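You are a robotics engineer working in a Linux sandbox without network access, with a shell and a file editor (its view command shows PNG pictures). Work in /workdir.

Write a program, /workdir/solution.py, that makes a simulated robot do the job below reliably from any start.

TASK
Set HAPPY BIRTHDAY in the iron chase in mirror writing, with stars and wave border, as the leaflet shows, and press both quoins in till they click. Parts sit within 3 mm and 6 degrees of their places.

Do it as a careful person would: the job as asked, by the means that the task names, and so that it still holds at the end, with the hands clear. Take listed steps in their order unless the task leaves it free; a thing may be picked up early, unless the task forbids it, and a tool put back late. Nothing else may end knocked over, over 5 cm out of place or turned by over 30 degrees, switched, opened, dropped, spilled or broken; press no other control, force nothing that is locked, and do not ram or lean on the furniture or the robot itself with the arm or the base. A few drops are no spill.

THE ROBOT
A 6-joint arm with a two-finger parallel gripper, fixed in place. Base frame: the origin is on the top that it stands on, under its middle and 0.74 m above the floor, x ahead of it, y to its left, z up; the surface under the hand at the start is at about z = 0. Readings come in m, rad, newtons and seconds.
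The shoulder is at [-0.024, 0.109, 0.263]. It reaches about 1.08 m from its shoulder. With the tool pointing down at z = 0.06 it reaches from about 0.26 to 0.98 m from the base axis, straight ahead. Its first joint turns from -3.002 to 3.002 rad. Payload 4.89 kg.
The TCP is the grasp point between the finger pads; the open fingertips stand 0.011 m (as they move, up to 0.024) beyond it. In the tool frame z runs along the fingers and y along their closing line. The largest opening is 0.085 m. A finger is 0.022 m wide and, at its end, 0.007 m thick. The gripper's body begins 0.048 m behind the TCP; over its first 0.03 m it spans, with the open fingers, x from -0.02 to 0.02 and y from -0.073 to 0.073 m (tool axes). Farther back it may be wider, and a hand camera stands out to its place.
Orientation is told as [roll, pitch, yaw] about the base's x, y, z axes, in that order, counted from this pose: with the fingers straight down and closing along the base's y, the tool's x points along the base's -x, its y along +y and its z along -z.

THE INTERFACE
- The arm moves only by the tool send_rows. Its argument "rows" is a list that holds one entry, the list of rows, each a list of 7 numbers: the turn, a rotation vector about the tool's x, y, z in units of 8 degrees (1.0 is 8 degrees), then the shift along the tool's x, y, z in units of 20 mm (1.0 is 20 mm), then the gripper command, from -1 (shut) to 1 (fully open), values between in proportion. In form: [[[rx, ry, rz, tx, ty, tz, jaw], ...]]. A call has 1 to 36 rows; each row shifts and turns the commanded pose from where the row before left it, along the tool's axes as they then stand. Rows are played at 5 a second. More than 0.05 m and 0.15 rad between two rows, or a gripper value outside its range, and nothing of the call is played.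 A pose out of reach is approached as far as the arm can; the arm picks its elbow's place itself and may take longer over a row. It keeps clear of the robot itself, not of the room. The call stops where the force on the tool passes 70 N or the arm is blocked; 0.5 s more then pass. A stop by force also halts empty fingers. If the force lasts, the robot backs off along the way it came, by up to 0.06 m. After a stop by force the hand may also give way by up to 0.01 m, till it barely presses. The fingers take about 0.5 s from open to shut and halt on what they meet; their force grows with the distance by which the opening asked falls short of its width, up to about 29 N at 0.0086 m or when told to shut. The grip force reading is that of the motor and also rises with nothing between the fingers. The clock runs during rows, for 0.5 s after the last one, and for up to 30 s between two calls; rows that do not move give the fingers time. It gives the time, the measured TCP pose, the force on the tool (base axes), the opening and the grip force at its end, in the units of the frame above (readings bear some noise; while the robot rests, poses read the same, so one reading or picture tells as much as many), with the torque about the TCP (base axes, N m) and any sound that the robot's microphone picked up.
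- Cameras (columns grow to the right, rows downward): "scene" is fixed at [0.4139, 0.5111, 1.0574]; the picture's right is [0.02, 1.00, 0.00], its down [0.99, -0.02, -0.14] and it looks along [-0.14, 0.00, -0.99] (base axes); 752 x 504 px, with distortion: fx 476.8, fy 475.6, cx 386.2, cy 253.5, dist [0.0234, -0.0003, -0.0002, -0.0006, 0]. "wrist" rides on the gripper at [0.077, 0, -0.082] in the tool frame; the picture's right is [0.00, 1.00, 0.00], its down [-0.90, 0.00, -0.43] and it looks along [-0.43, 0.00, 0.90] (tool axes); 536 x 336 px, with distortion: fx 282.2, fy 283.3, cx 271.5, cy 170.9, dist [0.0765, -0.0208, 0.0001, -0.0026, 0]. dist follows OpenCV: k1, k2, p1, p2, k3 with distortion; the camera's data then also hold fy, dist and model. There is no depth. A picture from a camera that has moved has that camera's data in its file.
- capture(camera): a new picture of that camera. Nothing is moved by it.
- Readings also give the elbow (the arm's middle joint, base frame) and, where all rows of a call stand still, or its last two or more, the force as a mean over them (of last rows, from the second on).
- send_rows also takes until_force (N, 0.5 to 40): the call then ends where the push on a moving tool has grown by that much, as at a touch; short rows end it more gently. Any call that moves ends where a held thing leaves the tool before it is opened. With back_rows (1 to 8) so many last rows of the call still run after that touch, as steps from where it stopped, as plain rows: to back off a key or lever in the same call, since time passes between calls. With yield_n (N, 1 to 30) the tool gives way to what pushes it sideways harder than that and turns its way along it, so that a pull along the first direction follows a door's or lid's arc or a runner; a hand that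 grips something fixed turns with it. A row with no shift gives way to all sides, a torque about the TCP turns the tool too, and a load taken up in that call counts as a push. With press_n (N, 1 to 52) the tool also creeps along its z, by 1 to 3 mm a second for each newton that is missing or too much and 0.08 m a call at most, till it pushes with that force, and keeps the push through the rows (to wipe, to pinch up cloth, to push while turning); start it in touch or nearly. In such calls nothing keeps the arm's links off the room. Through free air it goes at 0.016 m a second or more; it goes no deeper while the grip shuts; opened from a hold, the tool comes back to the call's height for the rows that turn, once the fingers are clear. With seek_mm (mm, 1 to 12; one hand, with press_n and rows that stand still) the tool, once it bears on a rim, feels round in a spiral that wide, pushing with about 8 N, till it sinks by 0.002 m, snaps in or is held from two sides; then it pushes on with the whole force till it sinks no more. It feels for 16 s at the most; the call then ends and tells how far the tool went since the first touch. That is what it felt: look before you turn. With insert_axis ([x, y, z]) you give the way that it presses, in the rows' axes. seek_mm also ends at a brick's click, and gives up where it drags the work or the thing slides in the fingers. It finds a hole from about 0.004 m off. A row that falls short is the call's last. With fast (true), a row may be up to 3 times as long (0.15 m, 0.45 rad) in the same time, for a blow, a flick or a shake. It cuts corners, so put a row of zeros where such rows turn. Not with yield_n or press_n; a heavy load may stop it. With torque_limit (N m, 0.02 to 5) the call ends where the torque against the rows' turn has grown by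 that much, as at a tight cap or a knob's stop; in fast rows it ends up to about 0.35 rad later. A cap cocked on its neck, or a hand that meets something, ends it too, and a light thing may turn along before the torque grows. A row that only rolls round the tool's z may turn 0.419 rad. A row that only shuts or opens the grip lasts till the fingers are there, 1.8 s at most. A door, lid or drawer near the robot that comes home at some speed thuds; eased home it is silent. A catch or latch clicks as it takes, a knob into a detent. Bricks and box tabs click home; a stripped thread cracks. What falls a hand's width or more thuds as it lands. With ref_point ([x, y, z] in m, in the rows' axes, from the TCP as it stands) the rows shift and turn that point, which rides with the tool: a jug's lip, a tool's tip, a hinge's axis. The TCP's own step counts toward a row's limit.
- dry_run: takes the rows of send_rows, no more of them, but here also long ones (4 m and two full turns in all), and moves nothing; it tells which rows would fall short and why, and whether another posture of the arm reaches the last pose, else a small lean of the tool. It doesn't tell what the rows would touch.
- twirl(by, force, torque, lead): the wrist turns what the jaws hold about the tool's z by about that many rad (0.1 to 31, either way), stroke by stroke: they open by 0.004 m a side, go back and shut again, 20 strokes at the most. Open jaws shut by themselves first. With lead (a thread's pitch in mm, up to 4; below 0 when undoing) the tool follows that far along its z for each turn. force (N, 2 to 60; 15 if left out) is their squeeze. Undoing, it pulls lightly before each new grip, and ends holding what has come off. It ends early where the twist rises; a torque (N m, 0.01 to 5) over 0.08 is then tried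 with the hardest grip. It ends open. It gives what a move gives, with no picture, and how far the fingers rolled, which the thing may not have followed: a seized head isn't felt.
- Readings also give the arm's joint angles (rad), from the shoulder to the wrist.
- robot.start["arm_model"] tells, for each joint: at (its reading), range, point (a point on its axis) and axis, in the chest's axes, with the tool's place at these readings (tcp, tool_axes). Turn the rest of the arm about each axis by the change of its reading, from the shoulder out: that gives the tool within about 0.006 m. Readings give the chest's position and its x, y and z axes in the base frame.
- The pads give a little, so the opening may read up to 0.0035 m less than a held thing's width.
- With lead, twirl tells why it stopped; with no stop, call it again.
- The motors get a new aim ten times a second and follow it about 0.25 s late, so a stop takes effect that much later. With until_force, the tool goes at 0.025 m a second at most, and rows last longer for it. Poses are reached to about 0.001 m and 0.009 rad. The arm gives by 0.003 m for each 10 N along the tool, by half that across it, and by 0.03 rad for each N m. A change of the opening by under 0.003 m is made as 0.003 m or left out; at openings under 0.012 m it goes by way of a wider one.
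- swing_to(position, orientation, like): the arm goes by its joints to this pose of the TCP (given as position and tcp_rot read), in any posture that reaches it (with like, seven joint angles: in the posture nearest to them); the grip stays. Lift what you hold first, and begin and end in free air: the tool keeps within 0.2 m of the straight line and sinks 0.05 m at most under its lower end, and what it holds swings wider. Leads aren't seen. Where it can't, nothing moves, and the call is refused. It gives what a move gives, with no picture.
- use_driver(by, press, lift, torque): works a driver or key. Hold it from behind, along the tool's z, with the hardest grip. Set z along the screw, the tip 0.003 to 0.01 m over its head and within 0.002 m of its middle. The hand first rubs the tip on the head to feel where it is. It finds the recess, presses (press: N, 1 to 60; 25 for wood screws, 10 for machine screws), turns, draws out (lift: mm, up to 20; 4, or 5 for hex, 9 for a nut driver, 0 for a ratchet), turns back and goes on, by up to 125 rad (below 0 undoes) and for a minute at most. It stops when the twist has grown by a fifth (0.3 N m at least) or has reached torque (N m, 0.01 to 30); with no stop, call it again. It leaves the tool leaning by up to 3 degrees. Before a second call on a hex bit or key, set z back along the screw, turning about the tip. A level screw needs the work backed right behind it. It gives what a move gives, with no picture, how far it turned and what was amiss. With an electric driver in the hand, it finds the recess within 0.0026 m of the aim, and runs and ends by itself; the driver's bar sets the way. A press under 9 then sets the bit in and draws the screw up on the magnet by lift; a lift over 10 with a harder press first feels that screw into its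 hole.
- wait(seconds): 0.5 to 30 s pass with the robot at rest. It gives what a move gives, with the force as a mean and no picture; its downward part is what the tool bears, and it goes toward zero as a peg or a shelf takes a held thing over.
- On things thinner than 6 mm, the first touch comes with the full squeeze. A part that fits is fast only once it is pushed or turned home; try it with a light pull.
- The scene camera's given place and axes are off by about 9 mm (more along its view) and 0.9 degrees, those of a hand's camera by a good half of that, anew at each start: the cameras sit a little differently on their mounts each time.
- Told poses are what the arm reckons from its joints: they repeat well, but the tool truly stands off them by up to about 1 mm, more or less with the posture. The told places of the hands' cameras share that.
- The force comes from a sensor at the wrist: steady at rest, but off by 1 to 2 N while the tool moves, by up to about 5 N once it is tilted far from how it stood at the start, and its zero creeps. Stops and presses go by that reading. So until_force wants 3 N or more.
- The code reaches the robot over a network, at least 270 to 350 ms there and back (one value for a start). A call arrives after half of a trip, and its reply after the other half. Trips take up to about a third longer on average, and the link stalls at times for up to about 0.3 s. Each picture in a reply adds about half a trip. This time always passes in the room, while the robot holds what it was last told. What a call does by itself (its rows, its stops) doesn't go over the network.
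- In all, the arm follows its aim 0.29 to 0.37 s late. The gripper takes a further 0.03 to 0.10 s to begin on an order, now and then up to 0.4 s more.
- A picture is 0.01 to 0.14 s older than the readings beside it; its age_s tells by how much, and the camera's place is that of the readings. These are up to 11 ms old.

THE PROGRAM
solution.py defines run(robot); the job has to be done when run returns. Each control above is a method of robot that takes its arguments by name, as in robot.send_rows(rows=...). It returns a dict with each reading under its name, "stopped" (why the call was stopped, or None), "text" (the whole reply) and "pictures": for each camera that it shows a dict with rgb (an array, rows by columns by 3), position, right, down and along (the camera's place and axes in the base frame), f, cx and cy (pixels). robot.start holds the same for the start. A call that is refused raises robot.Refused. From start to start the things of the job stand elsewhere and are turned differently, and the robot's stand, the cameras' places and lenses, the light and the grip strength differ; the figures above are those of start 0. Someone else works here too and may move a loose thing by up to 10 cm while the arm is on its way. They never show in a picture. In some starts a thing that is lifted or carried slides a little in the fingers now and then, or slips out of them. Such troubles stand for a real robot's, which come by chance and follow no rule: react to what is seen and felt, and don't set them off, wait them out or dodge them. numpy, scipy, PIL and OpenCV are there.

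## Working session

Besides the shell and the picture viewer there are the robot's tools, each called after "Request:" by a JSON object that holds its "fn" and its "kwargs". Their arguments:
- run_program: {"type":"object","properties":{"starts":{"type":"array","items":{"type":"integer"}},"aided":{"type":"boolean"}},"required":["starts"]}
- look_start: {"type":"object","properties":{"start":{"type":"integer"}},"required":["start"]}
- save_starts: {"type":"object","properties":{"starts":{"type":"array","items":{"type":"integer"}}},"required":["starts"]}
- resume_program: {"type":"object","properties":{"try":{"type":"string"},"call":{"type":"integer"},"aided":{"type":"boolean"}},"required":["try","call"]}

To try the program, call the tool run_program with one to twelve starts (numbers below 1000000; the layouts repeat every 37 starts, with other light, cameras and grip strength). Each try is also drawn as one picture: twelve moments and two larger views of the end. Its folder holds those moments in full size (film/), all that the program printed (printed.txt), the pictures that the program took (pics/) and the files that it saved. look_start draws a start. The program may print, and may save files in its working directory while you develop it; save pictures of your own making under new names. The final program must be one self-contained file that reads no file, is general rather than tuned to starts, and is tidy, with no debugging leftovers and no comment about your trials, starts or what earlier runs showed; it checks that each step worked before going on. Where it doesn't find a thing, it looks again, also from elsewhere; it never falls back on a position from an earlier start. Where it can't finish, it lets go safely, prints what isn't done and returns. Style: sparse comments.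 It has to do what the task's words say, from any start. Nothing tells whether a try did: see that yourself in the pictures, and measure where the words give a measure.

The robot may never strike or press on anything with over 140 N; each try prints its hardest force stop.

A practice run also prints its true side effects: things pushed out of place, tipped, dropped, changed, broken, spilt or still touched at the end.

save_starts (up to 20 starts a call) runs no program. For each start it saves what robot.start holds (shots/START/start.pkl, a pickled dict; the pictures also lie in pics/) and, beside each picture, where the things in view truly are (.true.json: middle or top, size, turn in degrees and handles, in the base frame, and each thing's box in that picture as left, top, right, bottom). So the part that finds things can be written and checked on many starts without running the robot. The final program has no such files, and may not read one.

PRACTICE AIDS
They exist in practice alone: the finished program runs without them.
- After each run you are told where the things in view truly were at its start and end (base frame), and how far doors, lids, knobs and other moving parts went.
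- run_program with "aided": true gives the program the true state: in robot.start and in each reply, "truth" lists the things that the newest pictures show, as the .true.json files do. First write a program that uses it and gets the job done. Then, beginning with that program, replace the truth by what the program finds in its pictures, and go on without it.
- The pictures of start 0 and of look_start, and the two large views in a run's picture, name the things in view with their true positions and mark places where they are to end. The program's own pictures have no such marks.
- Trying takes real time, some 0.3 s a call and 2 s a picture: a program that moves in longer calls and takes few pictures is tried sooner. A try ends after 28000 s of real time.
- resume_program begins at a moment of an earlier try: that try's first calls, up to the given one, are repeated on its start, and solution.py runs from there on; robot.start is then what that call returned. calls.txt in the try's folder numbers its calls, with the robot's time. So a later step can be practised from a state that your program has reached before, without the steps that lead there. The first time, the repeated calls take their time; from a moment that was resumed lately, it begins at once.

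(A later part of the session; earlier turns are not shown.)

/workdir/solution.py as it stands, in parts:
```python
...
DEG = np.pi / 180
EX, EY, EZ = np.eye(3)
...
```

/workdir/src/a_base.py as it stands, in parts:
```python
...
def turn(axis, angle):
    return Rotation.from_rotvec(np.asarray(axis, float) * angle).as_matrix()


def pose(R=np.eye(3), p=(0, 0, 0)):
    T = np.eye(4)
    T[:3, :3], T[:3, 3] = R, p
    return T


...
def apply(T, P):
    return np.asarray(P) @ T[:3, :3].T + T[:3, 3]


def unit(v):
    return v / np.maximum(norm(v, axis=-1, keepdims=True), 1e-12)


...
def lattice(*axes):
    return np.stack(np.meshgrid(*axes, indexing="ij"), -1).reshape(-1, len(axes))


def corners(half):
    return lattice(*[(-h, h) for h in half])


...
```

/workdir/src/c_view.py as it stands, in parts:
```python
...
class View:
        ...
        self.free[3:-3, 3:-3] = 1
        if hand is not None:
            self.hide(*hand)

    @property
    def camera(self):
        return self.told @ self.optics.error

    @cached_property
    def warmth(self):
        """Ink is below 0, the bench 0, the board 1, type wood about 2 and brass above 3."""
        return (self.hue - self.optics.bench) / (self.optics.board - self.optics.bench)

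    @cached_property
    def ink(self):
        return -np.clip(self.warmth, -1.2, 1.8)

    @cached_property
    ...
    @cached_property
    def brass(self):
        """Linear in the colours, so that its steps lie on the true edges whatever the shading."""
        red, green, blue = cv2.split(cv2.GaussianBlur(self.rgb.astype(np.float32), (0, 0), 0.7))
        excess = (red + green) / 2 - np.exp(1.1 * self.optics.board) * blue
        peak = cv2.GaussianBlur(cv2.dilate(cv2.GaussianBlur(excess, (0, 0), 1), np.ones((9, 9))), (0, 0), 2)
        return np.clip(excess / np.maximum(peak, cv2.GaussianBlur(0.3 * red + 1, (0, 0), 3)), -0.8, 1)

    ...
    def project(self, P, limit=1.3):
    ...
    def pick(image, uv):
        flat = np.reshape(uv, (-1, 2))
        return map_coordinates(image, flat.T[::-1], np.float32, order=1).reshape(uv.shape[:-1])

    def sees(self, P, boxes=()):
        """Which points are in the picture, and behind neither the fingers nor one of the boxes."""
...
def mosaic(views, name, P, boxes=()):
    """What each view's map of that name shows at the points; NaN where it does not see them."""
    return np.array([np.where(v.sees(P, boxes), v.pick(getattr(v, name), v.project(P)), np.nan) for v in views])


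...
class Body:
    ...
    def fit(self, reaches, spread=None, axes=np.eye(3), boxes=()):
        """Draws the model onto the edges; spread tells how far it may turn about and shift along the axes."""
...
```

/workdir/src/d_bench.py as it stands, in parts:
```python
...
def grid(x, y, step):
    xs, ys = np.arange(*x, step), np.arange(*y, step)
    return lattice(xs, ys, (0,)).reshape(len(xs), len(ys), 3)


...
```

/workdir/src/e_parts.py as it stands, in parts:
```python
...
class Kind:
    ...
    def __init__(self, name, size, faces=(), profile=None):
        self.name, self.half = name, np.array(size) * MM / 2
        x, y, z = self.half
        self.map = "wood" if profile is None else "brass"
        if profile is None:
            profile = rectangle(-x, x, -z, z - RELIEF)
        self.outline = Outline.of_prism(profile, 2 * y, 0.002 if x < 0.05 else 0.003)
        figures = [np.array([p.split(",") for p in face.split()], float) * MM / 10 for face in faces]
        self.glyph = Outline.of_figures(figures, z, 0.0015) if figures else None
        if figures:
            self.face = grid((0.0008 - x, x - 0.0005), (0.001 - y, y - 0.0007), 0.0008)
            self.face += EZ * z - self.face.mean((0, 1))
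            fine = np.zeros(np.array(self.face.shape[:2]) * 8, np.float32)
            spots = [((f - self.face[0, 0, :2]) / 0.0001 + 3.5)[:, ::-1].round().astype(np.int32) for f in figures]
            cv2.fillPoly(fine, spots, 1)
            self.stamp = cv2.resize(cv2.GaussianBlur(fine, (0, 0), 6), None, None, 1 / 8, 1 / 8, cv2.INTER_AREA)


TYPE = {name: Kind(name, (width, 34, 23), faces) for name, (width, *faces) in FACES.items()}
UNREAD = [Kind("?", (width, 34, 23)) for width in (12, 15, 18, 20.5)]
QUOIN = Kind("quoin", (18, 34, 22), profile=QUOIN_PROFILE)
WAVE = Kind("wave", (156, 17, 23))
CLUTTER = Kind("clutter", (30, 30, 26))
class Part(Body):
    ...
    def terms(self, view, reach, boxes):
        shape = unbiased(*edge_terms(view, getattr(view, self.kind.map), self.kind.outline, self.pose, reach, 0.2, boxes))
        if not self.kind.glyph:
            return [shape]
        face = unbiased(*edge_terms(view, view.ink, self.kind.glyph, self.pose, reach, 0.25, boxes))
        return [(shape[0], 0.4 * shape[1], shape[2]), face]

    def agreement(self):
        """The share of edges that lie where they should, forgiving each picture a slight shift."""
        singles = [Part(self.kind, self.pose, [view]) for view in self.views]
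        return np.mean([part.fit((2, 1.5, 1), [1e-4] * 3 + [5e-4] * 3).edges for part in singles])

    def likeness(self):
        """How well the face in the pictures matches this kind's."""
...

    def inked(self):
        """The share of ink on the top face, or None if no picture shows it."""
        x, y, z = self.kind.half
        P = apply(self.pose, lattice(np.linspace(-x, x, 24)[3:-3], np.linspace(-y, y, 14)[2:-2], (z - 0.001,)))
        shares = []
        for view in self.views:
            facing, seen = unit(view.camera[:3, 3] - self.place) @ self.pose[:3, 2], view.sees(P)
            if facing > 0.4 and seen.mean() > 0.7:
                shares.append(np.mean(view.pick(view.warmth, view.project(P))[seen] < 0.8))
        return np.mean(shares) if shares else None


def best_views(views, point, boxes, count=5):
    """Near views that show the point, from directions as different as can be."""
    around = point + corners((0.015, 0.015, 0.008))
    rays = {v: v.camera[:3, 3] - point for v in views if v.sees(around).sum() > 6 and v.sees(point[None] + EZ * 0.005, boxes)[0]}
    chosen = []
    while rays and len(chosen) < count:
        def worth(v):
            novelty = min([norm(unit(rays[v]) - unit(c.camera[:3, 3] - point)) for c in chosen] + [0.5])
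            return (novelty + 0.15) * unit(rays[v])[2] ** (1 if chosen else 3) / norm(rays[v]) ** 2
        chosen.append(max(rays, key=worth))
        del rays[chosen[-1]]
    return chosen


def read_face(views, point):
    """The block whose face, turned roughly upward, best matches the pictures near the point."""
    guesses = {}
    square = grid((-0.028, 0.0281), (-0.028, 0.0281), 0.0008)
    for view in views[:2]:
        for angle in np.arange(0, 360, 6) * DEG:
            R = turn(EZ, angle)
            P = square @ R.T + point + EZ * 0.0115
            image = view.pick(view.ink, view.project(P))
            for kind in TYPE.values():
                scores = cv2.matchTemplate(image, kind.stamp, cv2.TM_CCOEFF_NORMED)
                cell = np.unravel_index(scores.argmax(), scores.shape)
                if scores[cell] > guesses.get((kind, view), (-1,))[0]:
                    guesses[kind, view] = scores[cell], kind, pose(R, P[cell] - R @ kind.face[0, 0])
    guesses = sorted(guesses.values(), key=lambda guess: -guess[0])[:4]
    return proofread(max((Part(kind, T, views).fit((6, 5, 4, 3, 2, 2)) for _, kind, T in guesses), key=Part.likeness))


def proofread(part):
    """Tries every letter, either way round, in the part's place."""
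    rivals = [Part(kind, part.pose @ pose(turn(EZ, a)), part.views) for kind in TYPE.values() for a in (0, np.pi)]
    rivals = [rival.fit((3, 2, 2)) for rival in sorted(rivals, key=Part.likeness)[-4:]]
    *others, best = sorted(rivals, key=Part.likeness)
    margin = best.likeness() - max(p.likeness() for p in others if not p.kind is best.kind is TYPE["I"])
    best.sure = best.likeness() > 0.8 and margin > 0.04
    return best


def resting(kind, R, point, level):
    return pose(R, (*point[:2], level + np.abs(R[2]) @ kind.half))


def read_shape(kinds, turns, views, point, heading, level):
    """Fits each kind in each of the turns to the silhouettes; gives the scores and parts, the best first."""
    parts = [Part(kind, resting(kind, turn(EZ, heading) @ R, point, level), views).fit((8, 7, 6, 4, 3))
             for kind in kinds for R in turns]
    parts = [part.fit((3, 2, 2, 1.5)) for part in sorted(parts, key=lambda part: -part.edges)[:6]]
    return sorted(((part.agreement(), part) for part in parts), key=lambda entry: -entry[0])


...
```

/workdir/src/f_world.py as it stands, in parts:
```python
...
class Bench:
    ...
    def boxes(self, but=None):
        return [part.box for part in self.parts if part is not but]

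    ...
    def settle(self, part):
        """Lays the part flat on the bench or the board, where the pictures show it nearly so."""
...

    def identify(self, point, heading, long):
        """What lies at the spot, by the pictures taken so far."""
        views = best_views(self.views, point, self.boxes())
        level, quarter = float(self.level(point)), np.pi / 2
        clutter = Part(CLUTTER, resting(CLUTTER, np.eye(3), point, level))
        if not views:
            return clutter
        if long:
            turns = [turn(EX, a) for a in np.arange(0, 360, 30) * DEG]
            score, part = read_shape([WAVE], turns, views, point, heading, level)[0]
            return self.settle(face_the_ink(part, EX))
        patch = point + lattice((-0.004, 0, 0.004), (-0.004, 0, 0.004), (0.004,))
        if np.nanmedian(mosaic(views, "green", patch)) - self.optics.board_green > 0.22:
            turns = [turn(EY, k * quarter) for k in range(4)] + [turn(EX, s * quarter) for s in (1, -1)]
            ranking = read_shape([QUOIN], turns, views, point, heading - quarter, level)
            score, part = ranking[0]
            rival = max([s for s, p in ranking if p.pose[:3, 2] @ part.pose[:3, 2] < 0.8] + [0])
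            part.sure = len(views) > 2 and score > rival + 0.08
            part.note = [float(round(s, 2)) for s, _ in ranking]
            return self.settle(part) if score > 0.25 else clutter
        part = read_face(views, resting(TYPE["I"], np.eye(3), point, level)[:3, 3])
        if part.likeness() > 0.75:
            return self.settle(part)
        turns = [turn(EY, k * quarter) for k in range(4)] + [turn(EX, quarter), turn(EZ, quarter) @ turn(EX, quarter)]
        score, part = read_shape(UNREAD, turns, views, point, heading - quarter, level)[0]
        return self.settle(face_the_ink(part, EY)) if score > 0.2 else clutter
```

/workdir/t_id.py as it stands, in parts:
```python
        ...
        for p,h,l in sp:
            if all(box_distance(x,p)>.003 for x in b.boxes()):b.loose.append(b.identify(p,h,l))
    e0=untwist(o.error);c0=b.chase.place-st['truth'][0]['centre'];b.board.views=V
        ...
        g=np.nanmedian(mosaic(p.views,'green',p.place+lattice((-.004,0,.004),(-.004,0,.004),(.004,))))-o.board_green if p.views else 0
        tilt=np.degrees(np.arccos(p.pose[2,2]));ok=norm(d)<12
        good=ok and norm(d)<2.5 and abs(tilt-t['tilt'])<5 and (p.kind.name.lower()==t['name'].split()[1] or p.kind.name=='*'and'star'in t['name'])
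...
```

View /workdir/v/q.png

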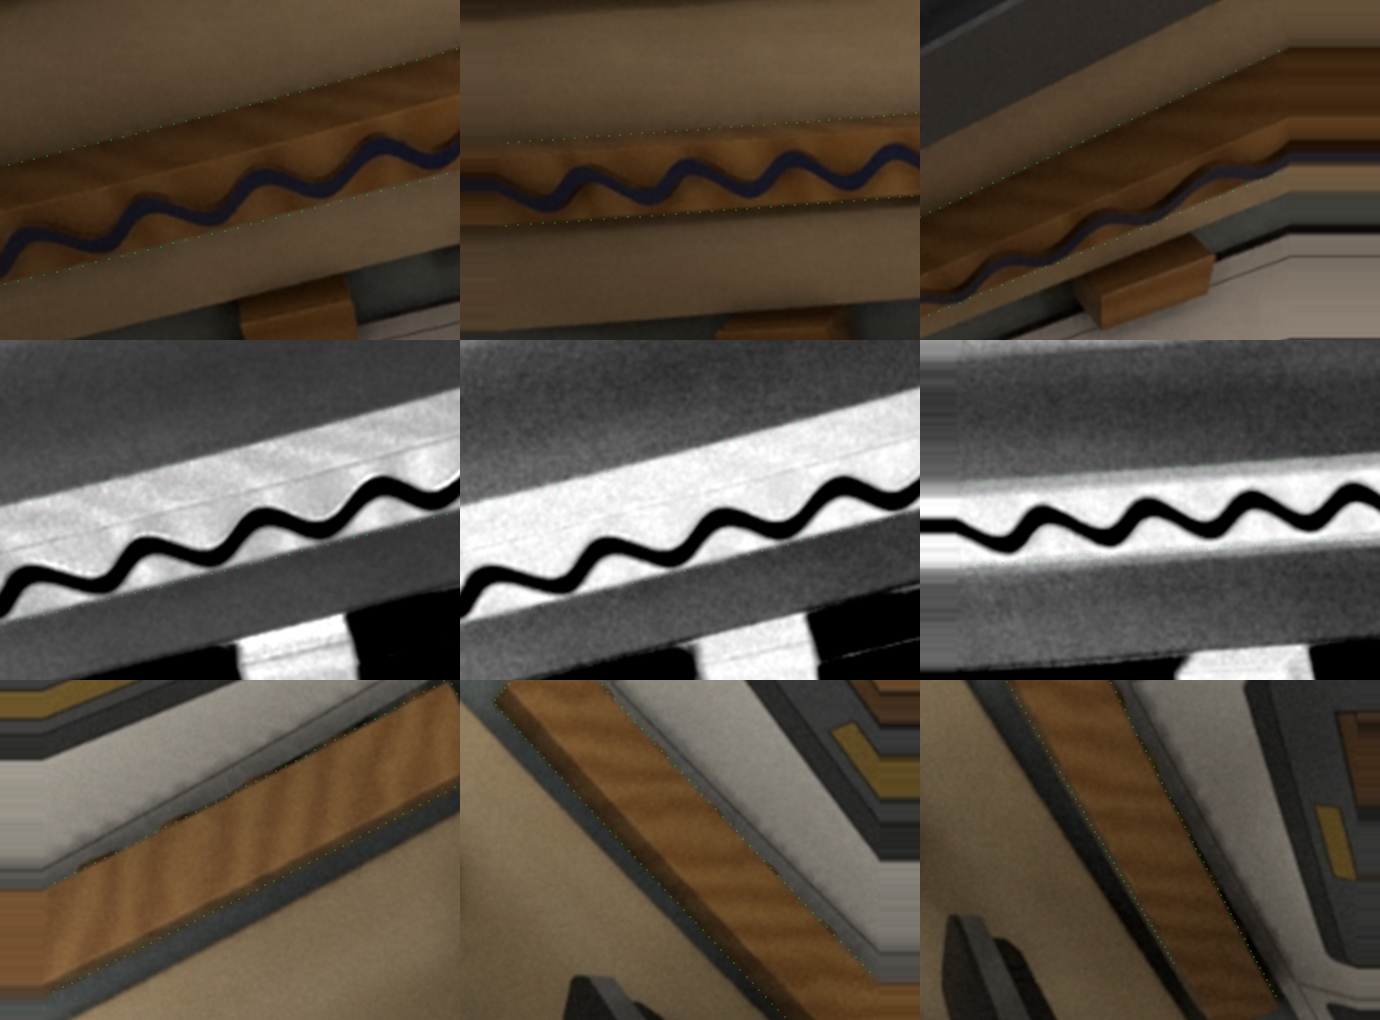

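```bash
cd /workdir; python3 - <<'E'
s=open('src/c_view.py').read()
a=s.index('    @cached_property\n    def wood');b=s.index('    @cached_property\n    def brass')
s=s[:a]+s[b:]
s=s.replace('''    def brass(self):
        """Linear in the colours, so that its steps lie on the true edges whatever the shading."""''','''    def solid(self):
        """Marks wood and brass; linear in the colours, so that its steps lie on the edges whatever the shading."""''')
open('src/c_view.py','w').write(s)
s=open('src/e_parts.py').read()
s=s.replace('''        self.map = "wood" if profile is None else "brass"
''','''        self.wooden = profile is None
''').replace("        if profile is None:\n            profile = rect","        if self.wooden:\n            profile = rect")
s=s.replace("getattr(view, self.kind.map), self.kind.outline, self.pose, reach, 0.2, boxes","view.solid, self.kind.outline, self.pose, reach, 0.15, boxes")
s=s.replace("(12, 15, 18, 20.5)","(12, 15, 17.5, 20)")
a=s.index('    def inked');b=s.index('def best_views')
s=s[:a]+'''    def inked(self):
        """1 if the pictures show ink on the top face, -1 if they show it bare, else 0."""
        x, y, z = self.half
        P = apply(self.pose, lattice(np.linspace(-x, x, 24)[4:-4], np.linspace(-y, y, 14)[3:-3], (z - 0.001,)))
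        shares = []
        for view in self.views if self.kind.wooden else ():
            facing, seen = unit(view.camera[:3, 3] - self.place) @ self.pose[:3, 2], view.sees(P)
            if facing > 0.4 and seen.mean() > 0.6:
                shares.append(np.mean(view.pick(view.warmth, view.project(P))[seen] < 0.8))
        return np.clip(np.mean(shares) / 0.08 - 1, -1, 1) if shares else 0


'''+s[b:]
a=s.index('def read_face');b=s.index('def proofread')
s=s[:a]+'''def read_face(views, T, angles):
    """The block that best matches the pictures near the pose T, turned about its z by one of the angles."""
    guesses = {}
    square = grid((-0.028, 0.0281), (-0.028, 0.0281), 0.0008) + EZ * 0.0115
    for view in sorted(views, key=lambda v: -unit(v.camera[:3, 3] - T[:3, 3]) @ T[:3, 2])[:2]:
        for angle in angles:
            R = T[:3, :3] @ turn(EZ, angle)
            P = square @ R.T + T[:3, 3]
            image = view.pick(view.ink, view.project(P))
            for kind in TYPE.values():
                scores = cv2.matchTemplate(image, kind.stamp, cv2.TM_CCOEFF_NORMED)
                cell = np.unravel_index(scores.argmax(), scores.shape)
                if scores[cell] > guesses.get((kind, view), (-1,))[0]:
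                    guesses[kind, view] = scores[cell], kind, pose(R, P[cell] - R @ kind.face[0, 0])
    guesses = sorted(guesses.values(), key=lambda guess: -guess[0])[:4]
    return proofread(max((Part(kind, T, views).fit((6, 5, 4, 3, 2, 2)) for _, kind, T in guesses), key=Part.likeness))


'''+s[b:]
a=s.index('def read_shape')
s=s[:a]
open('src/e_parts.py','w').write(s)

s=open('src/f_world.py').read()
a=s.index('    def identify')
s=s[:a]+'''    def read_shape(self, kinds, turns, views, point, heading):
        """The kind and turn that fit the silhouettes best, or None."""
        level = float(self.level(point))
        parts = [Part(kind, resting(kind, turn(EZ, heading) @ R, point, level), views).fit((8, 7, 6, 4, 3))
                 for kind in kinds for R in turns]
        ranking = []
        for part in sorted(parts, key=lambda part: -part.edges - 0.1 * part.inked())[:8]:
            P = apply(self.settle(part.fit((3, 2, 2))).pose, corners(part.half))
            adrift = abs((P[:, 2] - self.level(P)).min()) if not part.flat and level < 0.012 else 0
            ranking.append((part.agreement() + 0.15 * part.inked() - 25 * max(adrift - 0.002, 0), part))
        score, best = max(ranking, key=lambda entry: entry[0])
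        rival = max([s for s, part in ranking if part.pose[:3, 2] @ best.pose[:3, 2] < 0.8] + [0])
        best.sure = len(views) > 2 and score > max(rival + 0.08, 0.35)
        best.note = sorted([float(round(s, 2)) for s, _ in ranking])[::-1]
        return best if score > 0.2 else None

    def identify(self, views, point, heading, long):
        """What the pictures show at the spot, or None."""
        quarter = np.pi / 2
        if long:
            return self.read_shape([WAVE], [turn(EX, a) for a in np.arange(0, 360, 30) * DEG], views, point, heading)
        turns = [turn(EY, k * quarter) for k in range(4)]
        turns += [turn(EZ, k * quarter) @ turn(EX, quarter) for k in range(4)]
        patch = point + lattice((-0.004, 0, 0.004), (-0.004, 0, 0.004), (0.004,))
        if np.nanmedian(mosaic(views, "green", patch)) - self.optics.board_green > 0.22:
            return self.read_shape([QUOIN], turns, views, point, heading - quarter)
        upright = resting(TYPE["I"], np.eye(3), point, float(self.level(point)))
        part = read_face(views, upright, np.arange(0, 360, 6) * DEG)
        if part.likeness() > 0.75:
            return self.settle(part)
        shape = self.read_shape(UNREAD, turns, views, point, heading - quarter)
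        if shape and shape.inked() > 0:
            part = read_face(views, shape.pose, np.array([-6, 0, 6, 174, 180, 186]) * DEG)
            if part.sure:
                return self.settle(part)
        return shape


'''
open('src/f_world.py','w').write(s)
s=open('t_id.py').read()
s=s.replace("b.loose.append(b.identify(p,h,l))","""
                W=best_views(b.views,p,b.boxes())
                b.loose.append(W and b.identify(W,p,h,l) or Part(CLUTTER,pose(p=p)))""").replace("np.arccos(p.pose[2,2])","np.arccos(min(p.pose[2,2],1))")
open('t_id.py','w').write(s)
E
(python3 t_id.py 2 4 5  > /tmp/o1 2>&1 &  python3 t_id.py 8 22 25 31 > /tmp/o2 2>&1; wait); cat /tmp/o1 /tmp/o2 | cut -c1-190
```

```text
start 2 2 21 44 s [ 2.539  2.821 -3.843  1.164  6.79  -9.425] [  5.375   4.242  -3.879   0.845   7.778 -10.748] [ 1.101 -0.537 -2.655] [ 1.129 -0.593 -1.242] 0.5629845088344624
  wave 156  5 g-0.05 z20.5 tilt0 agr0.50  [0.58, 0.58, 0.55, 0.39, 0.37, 0.33, 0.3, 0.25] [-0.009  0.043] 
  quoin 18 sure 5 g0.37 z18.0 tilt90 agr0.70  [0.64, 0.51, 0.39, 0.38, 0.25, 0.23, 0.14, 0.14] [0.178 0.112] 
  quoin 18  2 g0.39 z18.0 tilt90 agr0.76  [0.72, 0.63, 0.61, 0.4, 0.38, 0.22, 0.15, 0.14] [-0.177  0.141] 
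  * 21 sure 2 g-0.07 z15.8 tilt19 agr0.53 L0.90  [-0.383 -0.022] ('star block', array([ 2.1, -0.8, -1.2]), 19)
  ? 15 sure 5 g0.04 z7.5 tilt90 agr0.47  [0.46, 0.42, 0.41, 0.33, 0.32, 0.31, 0.27, 0.26] [-0.219 -0.173] ('letter d block', array([ 1.4, -0.1, -1.5]), 90)
  good 13 [ 1.198 -0.441 -0.5  ] [0.259 0.237 0.   ]
start 4 2 22 41 s [-7.496  3.381  2.497  3.33  -0.257 -7.395] [-10.919   2.748   3.571   3.939  -1.013  -7.914] [ 0.993  0.172 -1.507] [ 1.045  0.363 -0.722] 0.4379904729299173
  wave 156 sure 3 g-0.06 z20.5 tilt0 agr0.70  [0.82, 0.82, 0.82, 0.63, 0.63, 0.63, 0.17, 0.02] [0.013 0.083] 
  quoin 18 sure 4 g0.39 z18.0 tilt90 agr0.64  [0.62, 0.53, 0.38, 0.35, 0.16, 0.14, 0.11, 0.11] [-0.087  0.121] 
  quoin 18 sure 5 g0.35 z18.0 tilt90 agr0.71  [0.68, 0.48, 0.39, 0.29, 0.23, 0.21, 0.2, 0.19] [-0.167 -0.007] 
  ? 18 sure 4 g0.06 z8.7 tilt90 agr0.49  [0.49, 0.42, 0.39, 0.37, 0.34, 0.32, 0.26, 0.22] [0.167 0.158] ('letter b block', array([1.2, 0.4, 0.7]), 90)
  ? 15 sure 5 g0.06 z7.5 tilt90 agr0.49  [0.63, 0.61, 0.54, 0.5, 0.35, 0.33, 0.31, 0.29] [ 0.148 -0.169] ('letter a block', array([ 1. ,  0.5, -1.5]), 90)
  ? 12  2 g-0.00 z11.2 tilt9 agr0.30  [0.3, 0.28, 0.28, 0.27, 0.27, 0.1, 0.09, 0.09] [0.375 0.012] 
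  good 13 [ 1.059  0.01  -0.5  ] [0.381 0.436 0.   ]
start 5 2 20 29 s [-4.211  1.546 -2.037  1.43   5.74  12.47 ] [-5.499  3.575 -1.937  0.705  5.556 11.458] [-0.499  0.178 -2.399] [-0.251  0.319 -1.442] 0.5928078209195332
  wave 156 sure 4 g-0.00 z20.5 tilt0 agr0.47  [0.57, 0.56, 0.33, 0.33, 0.3, 0.13, 0.13, 0.09] [-0.044  0.067] 
  quoin 18  5 g0.44 z18.0 tilt90 agr0.63  [0.59, 0.59, 0.51, 0.48, 0.2, 0.19, 0.18, 0.18] [0.013 0.139] 
  quoin 18 sure 3 g0.44 z18.0 tilt90 agr0.76  [0.75, 0.65, 0.37, 0.36, 0.27, 0.25, 0.2, 0.14] [-0.097 -0.019] 
  ? 12  1 g0.09 z20.5 tilt0 agr0.59  [0.59, 0.56, 0.54, 0.51, 0.5, 0.5, 0.47, 0.46] [-0.256  0.14 ] ('letter y block', array([-0.1, -2.2, -0.5]), 0)
  ? 18 sure 5 g0.06 z8.8 tilt90 agr0.55  [0.65, 0.65, 0.5, 0.5, 0.49, 0.46, 0.35, 0.34] [ 0.162 -0.171] ('letter h block', array([ 0.2, -0.8, -0.2]), 90)
  clutter 30  0 g0.00 z13.5 tilt0 agr0.00   [0.288 0.149] 
  good 11 [ 0.222 -0.117 -0.5  ] [0.321 0.306 0.   ]
start 8 2 24 54 s [-3.675 -5.051 -5.445  2.071 -3.367  1.428] [-4.378 -3.877 -5.373  1.718 -3.513  0.79 ] [ 0.622 -0.705 -1.409] [ 0.659 -0.69  -0.685] 0.625193365100447
  wave 156 sure 5 g0.03 z20.5 tilt0 agr0.39  [0.51, 0.51, 0.51, 0.35, 0.34, 0.34, 0.19, 0.19] [0.001 0.095] 
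  quoin 18 sure 5 g0.42 z18.0 tilt90 agr0.69  [0.65, 0.5, 0.43, 0.28, 0.24, 0.19, 0.1, 0.09] [0.111 0.086] 
  ? 18 sure 5 g0.07 z8.8 tilt90 agr0.41  [0.42, 0.4, 0.29, 0.27, 0.26, 0.26, 0.25, 0.21] [-0.003  0.159] ('letter p block', array([ 1.2, -0.9, -1.2]), 90)
  quoin 18  3 g0.42 z18.0 tilt90 agr0.65  [0.64, 0.61, 0.4, 0.34, 0.31, 0.29, 0.18, 0.15] [-0.13   0.088] 
  ? 18  4 g0.00 z11.5 tilt0 agr0.27  [0.41, 0.41, 0.41, 0.38, 0.35, 0.33, 0.31, 0.15] [-0.241 -0.162] ('letter i block', array([ 3. , -1.6,  5.5]), 90)
  clutter 30  0 g0.00 z11.0 tilt0 agr0.00   [-0.408  0.103] 
  clutter 30  0 g0.00 z15.7 tilt0 agr0.00   [-0.299  0.15 ] 
  ? 12  2 g0.02 z22.5 tilt167 agr0.40  [0.39, 0.38, 0.22, 0.18, 0.18, 0.15, 0.13, 0.04] [-0.212  0.136] 
  good 13 [ 0.761 -0.156 -0.5  ] [0.298 0.188 0.   ]
start 22 2 21 40 s [-2.789 -1.601 -5.5    3.326 -0.568 -6.822] [-2.028 -1.402 -5.638  3.368 -0.429 -6.815] [ 0.92   0.629 -0.935] [ 0.851  0.647 -0.866] 0.6610846852440964
  wave 156 sure 5 g0.01 z20.5 tilt0 agr0.63  [0.78, 0.78, 0.78, 0.61, 0.61, 0.61, 0.22, 0.22] [0.009 0.097] 
  quoin 18  3 g0.46 z18.0 tilt90 agr0.74  [0.74, 0.67, 0.64, 0.55, 0.47, 0.35, -0.06, -0.09] [0.119 0.08 ] 
  quoin 18  2 g0.42 z11.0 tilt0 agr0.73  [0.73, 0.61, 0.5, 0.49, 0.27, 0.26, 0.21, 0.19] [-0.109  0.163] 
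  Y 20 sure 1 g0.07 z15.1 tilt23 agr0.78 L0.90  [-0.256  0.155] ('letter y block', array([ 1.8,  1.2, -2.9]), 22)
  good 14 [ 0.854  0.889 -0.483] [0.204 0.303 0.042]
start 25 2 22 33 s [ -1.554   5.829 -10.004  -4.464   3.925  -8.074] [-2.136  6.384 -9.713 -4.464  4.034 -8.286] [ 0.24   1.642 -1.297] [ 0.38   1.765 -0.882] 0.5292816525337639
  wave 156  3 g0.04 z7.3 tilt139 agr0.66  [0.48, 0.47, 0.47, 0.37, 0.2, 0.17, 0.16, 0.13] [0.02  0.165] 
  quoin 18 sure 5 g0.37 z18.0 tilt90 agr0.77  [0.76, 0.65, 0.6, 0.56, 0.24, 0.23, 0.12, 0.09] [-0.186  0.051] 
  quoin 18  5 g0.38 z18.0 tilt90 agr0.66  [0.65, 0.57, 0.4, 0.28, 0.27, 0.26, 0.19, 0.12] [0.098 0.082] 
  ? 12 sure 5 g0.06 z6.0 tilt90 agr0.49  [0.66, 0.6, 0.52, 0.48, 0.39, 0.36, 0.3, 0.22] [-0.063 -0.165] ('letter i block', array([0.1, 1. , 0. ]), 90)
  clutter 30  0 g0.00 z11.0 tilt0 agr0.00   [ 0.426 -0.037] 
  good 14 [-0.135  0.957 -0.514] [0.502 0.214 0.051]
start 31 2 21 31 s [-9.363  8.775  2.109 -1.53  -0.833  2.488] [-7.19   8.466  2.367 -1.233 -0.189  2.353] [-0.868 -1.135 -0.7  ] [-0.666 -0.985 -0.621] 0.5126388004441463
  wave 156 sure 5 g0.01 z20.5 tilt0 agr0.46  [0.62, 0.62, 0.62, 0.44, 0.42, 0.36, 0.35, 0.27] [-0.043  0.119] 
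  quoin 18 sure 5 g0.41 z18.0 tilt90 agr0.70  [0.69, 0.52, 0.42, 0.19, 0.19, 0.16, 0.12, 0.07] [-0.121  0.064] 
  quoin 18  2 g0.41 z18.0 tilt90 agr0.69  [0.69, 0.65, 0.54, 0.54, 0.38, 0.3, 0.3, -0.05] [0.211 0.14 ] 
  ? 18  4 g0.04 z20.8 tilt67 agr0.19  [0.29, 0.29, 0.27, 0.18, 0.14, 0.11, 0.09, 0.09] [-0.215  0.159] ('letter p block', array([ 2.6, -1.6, 10.8]), 90)
  ? 20 sure 4 g0.05 z10.0 tilt90 agr0.42  [0.56, 0.46, 0.46, 0.39, 0.34, 0.28, 0.27, 0.26] [-0.396 -0.005] ('letter y block', array([-1.1, -0.9, -0. ]), 90)
  good 12 [-0.41  -1.328 -0.5  ] [0.167 0.305 0.   ]
```

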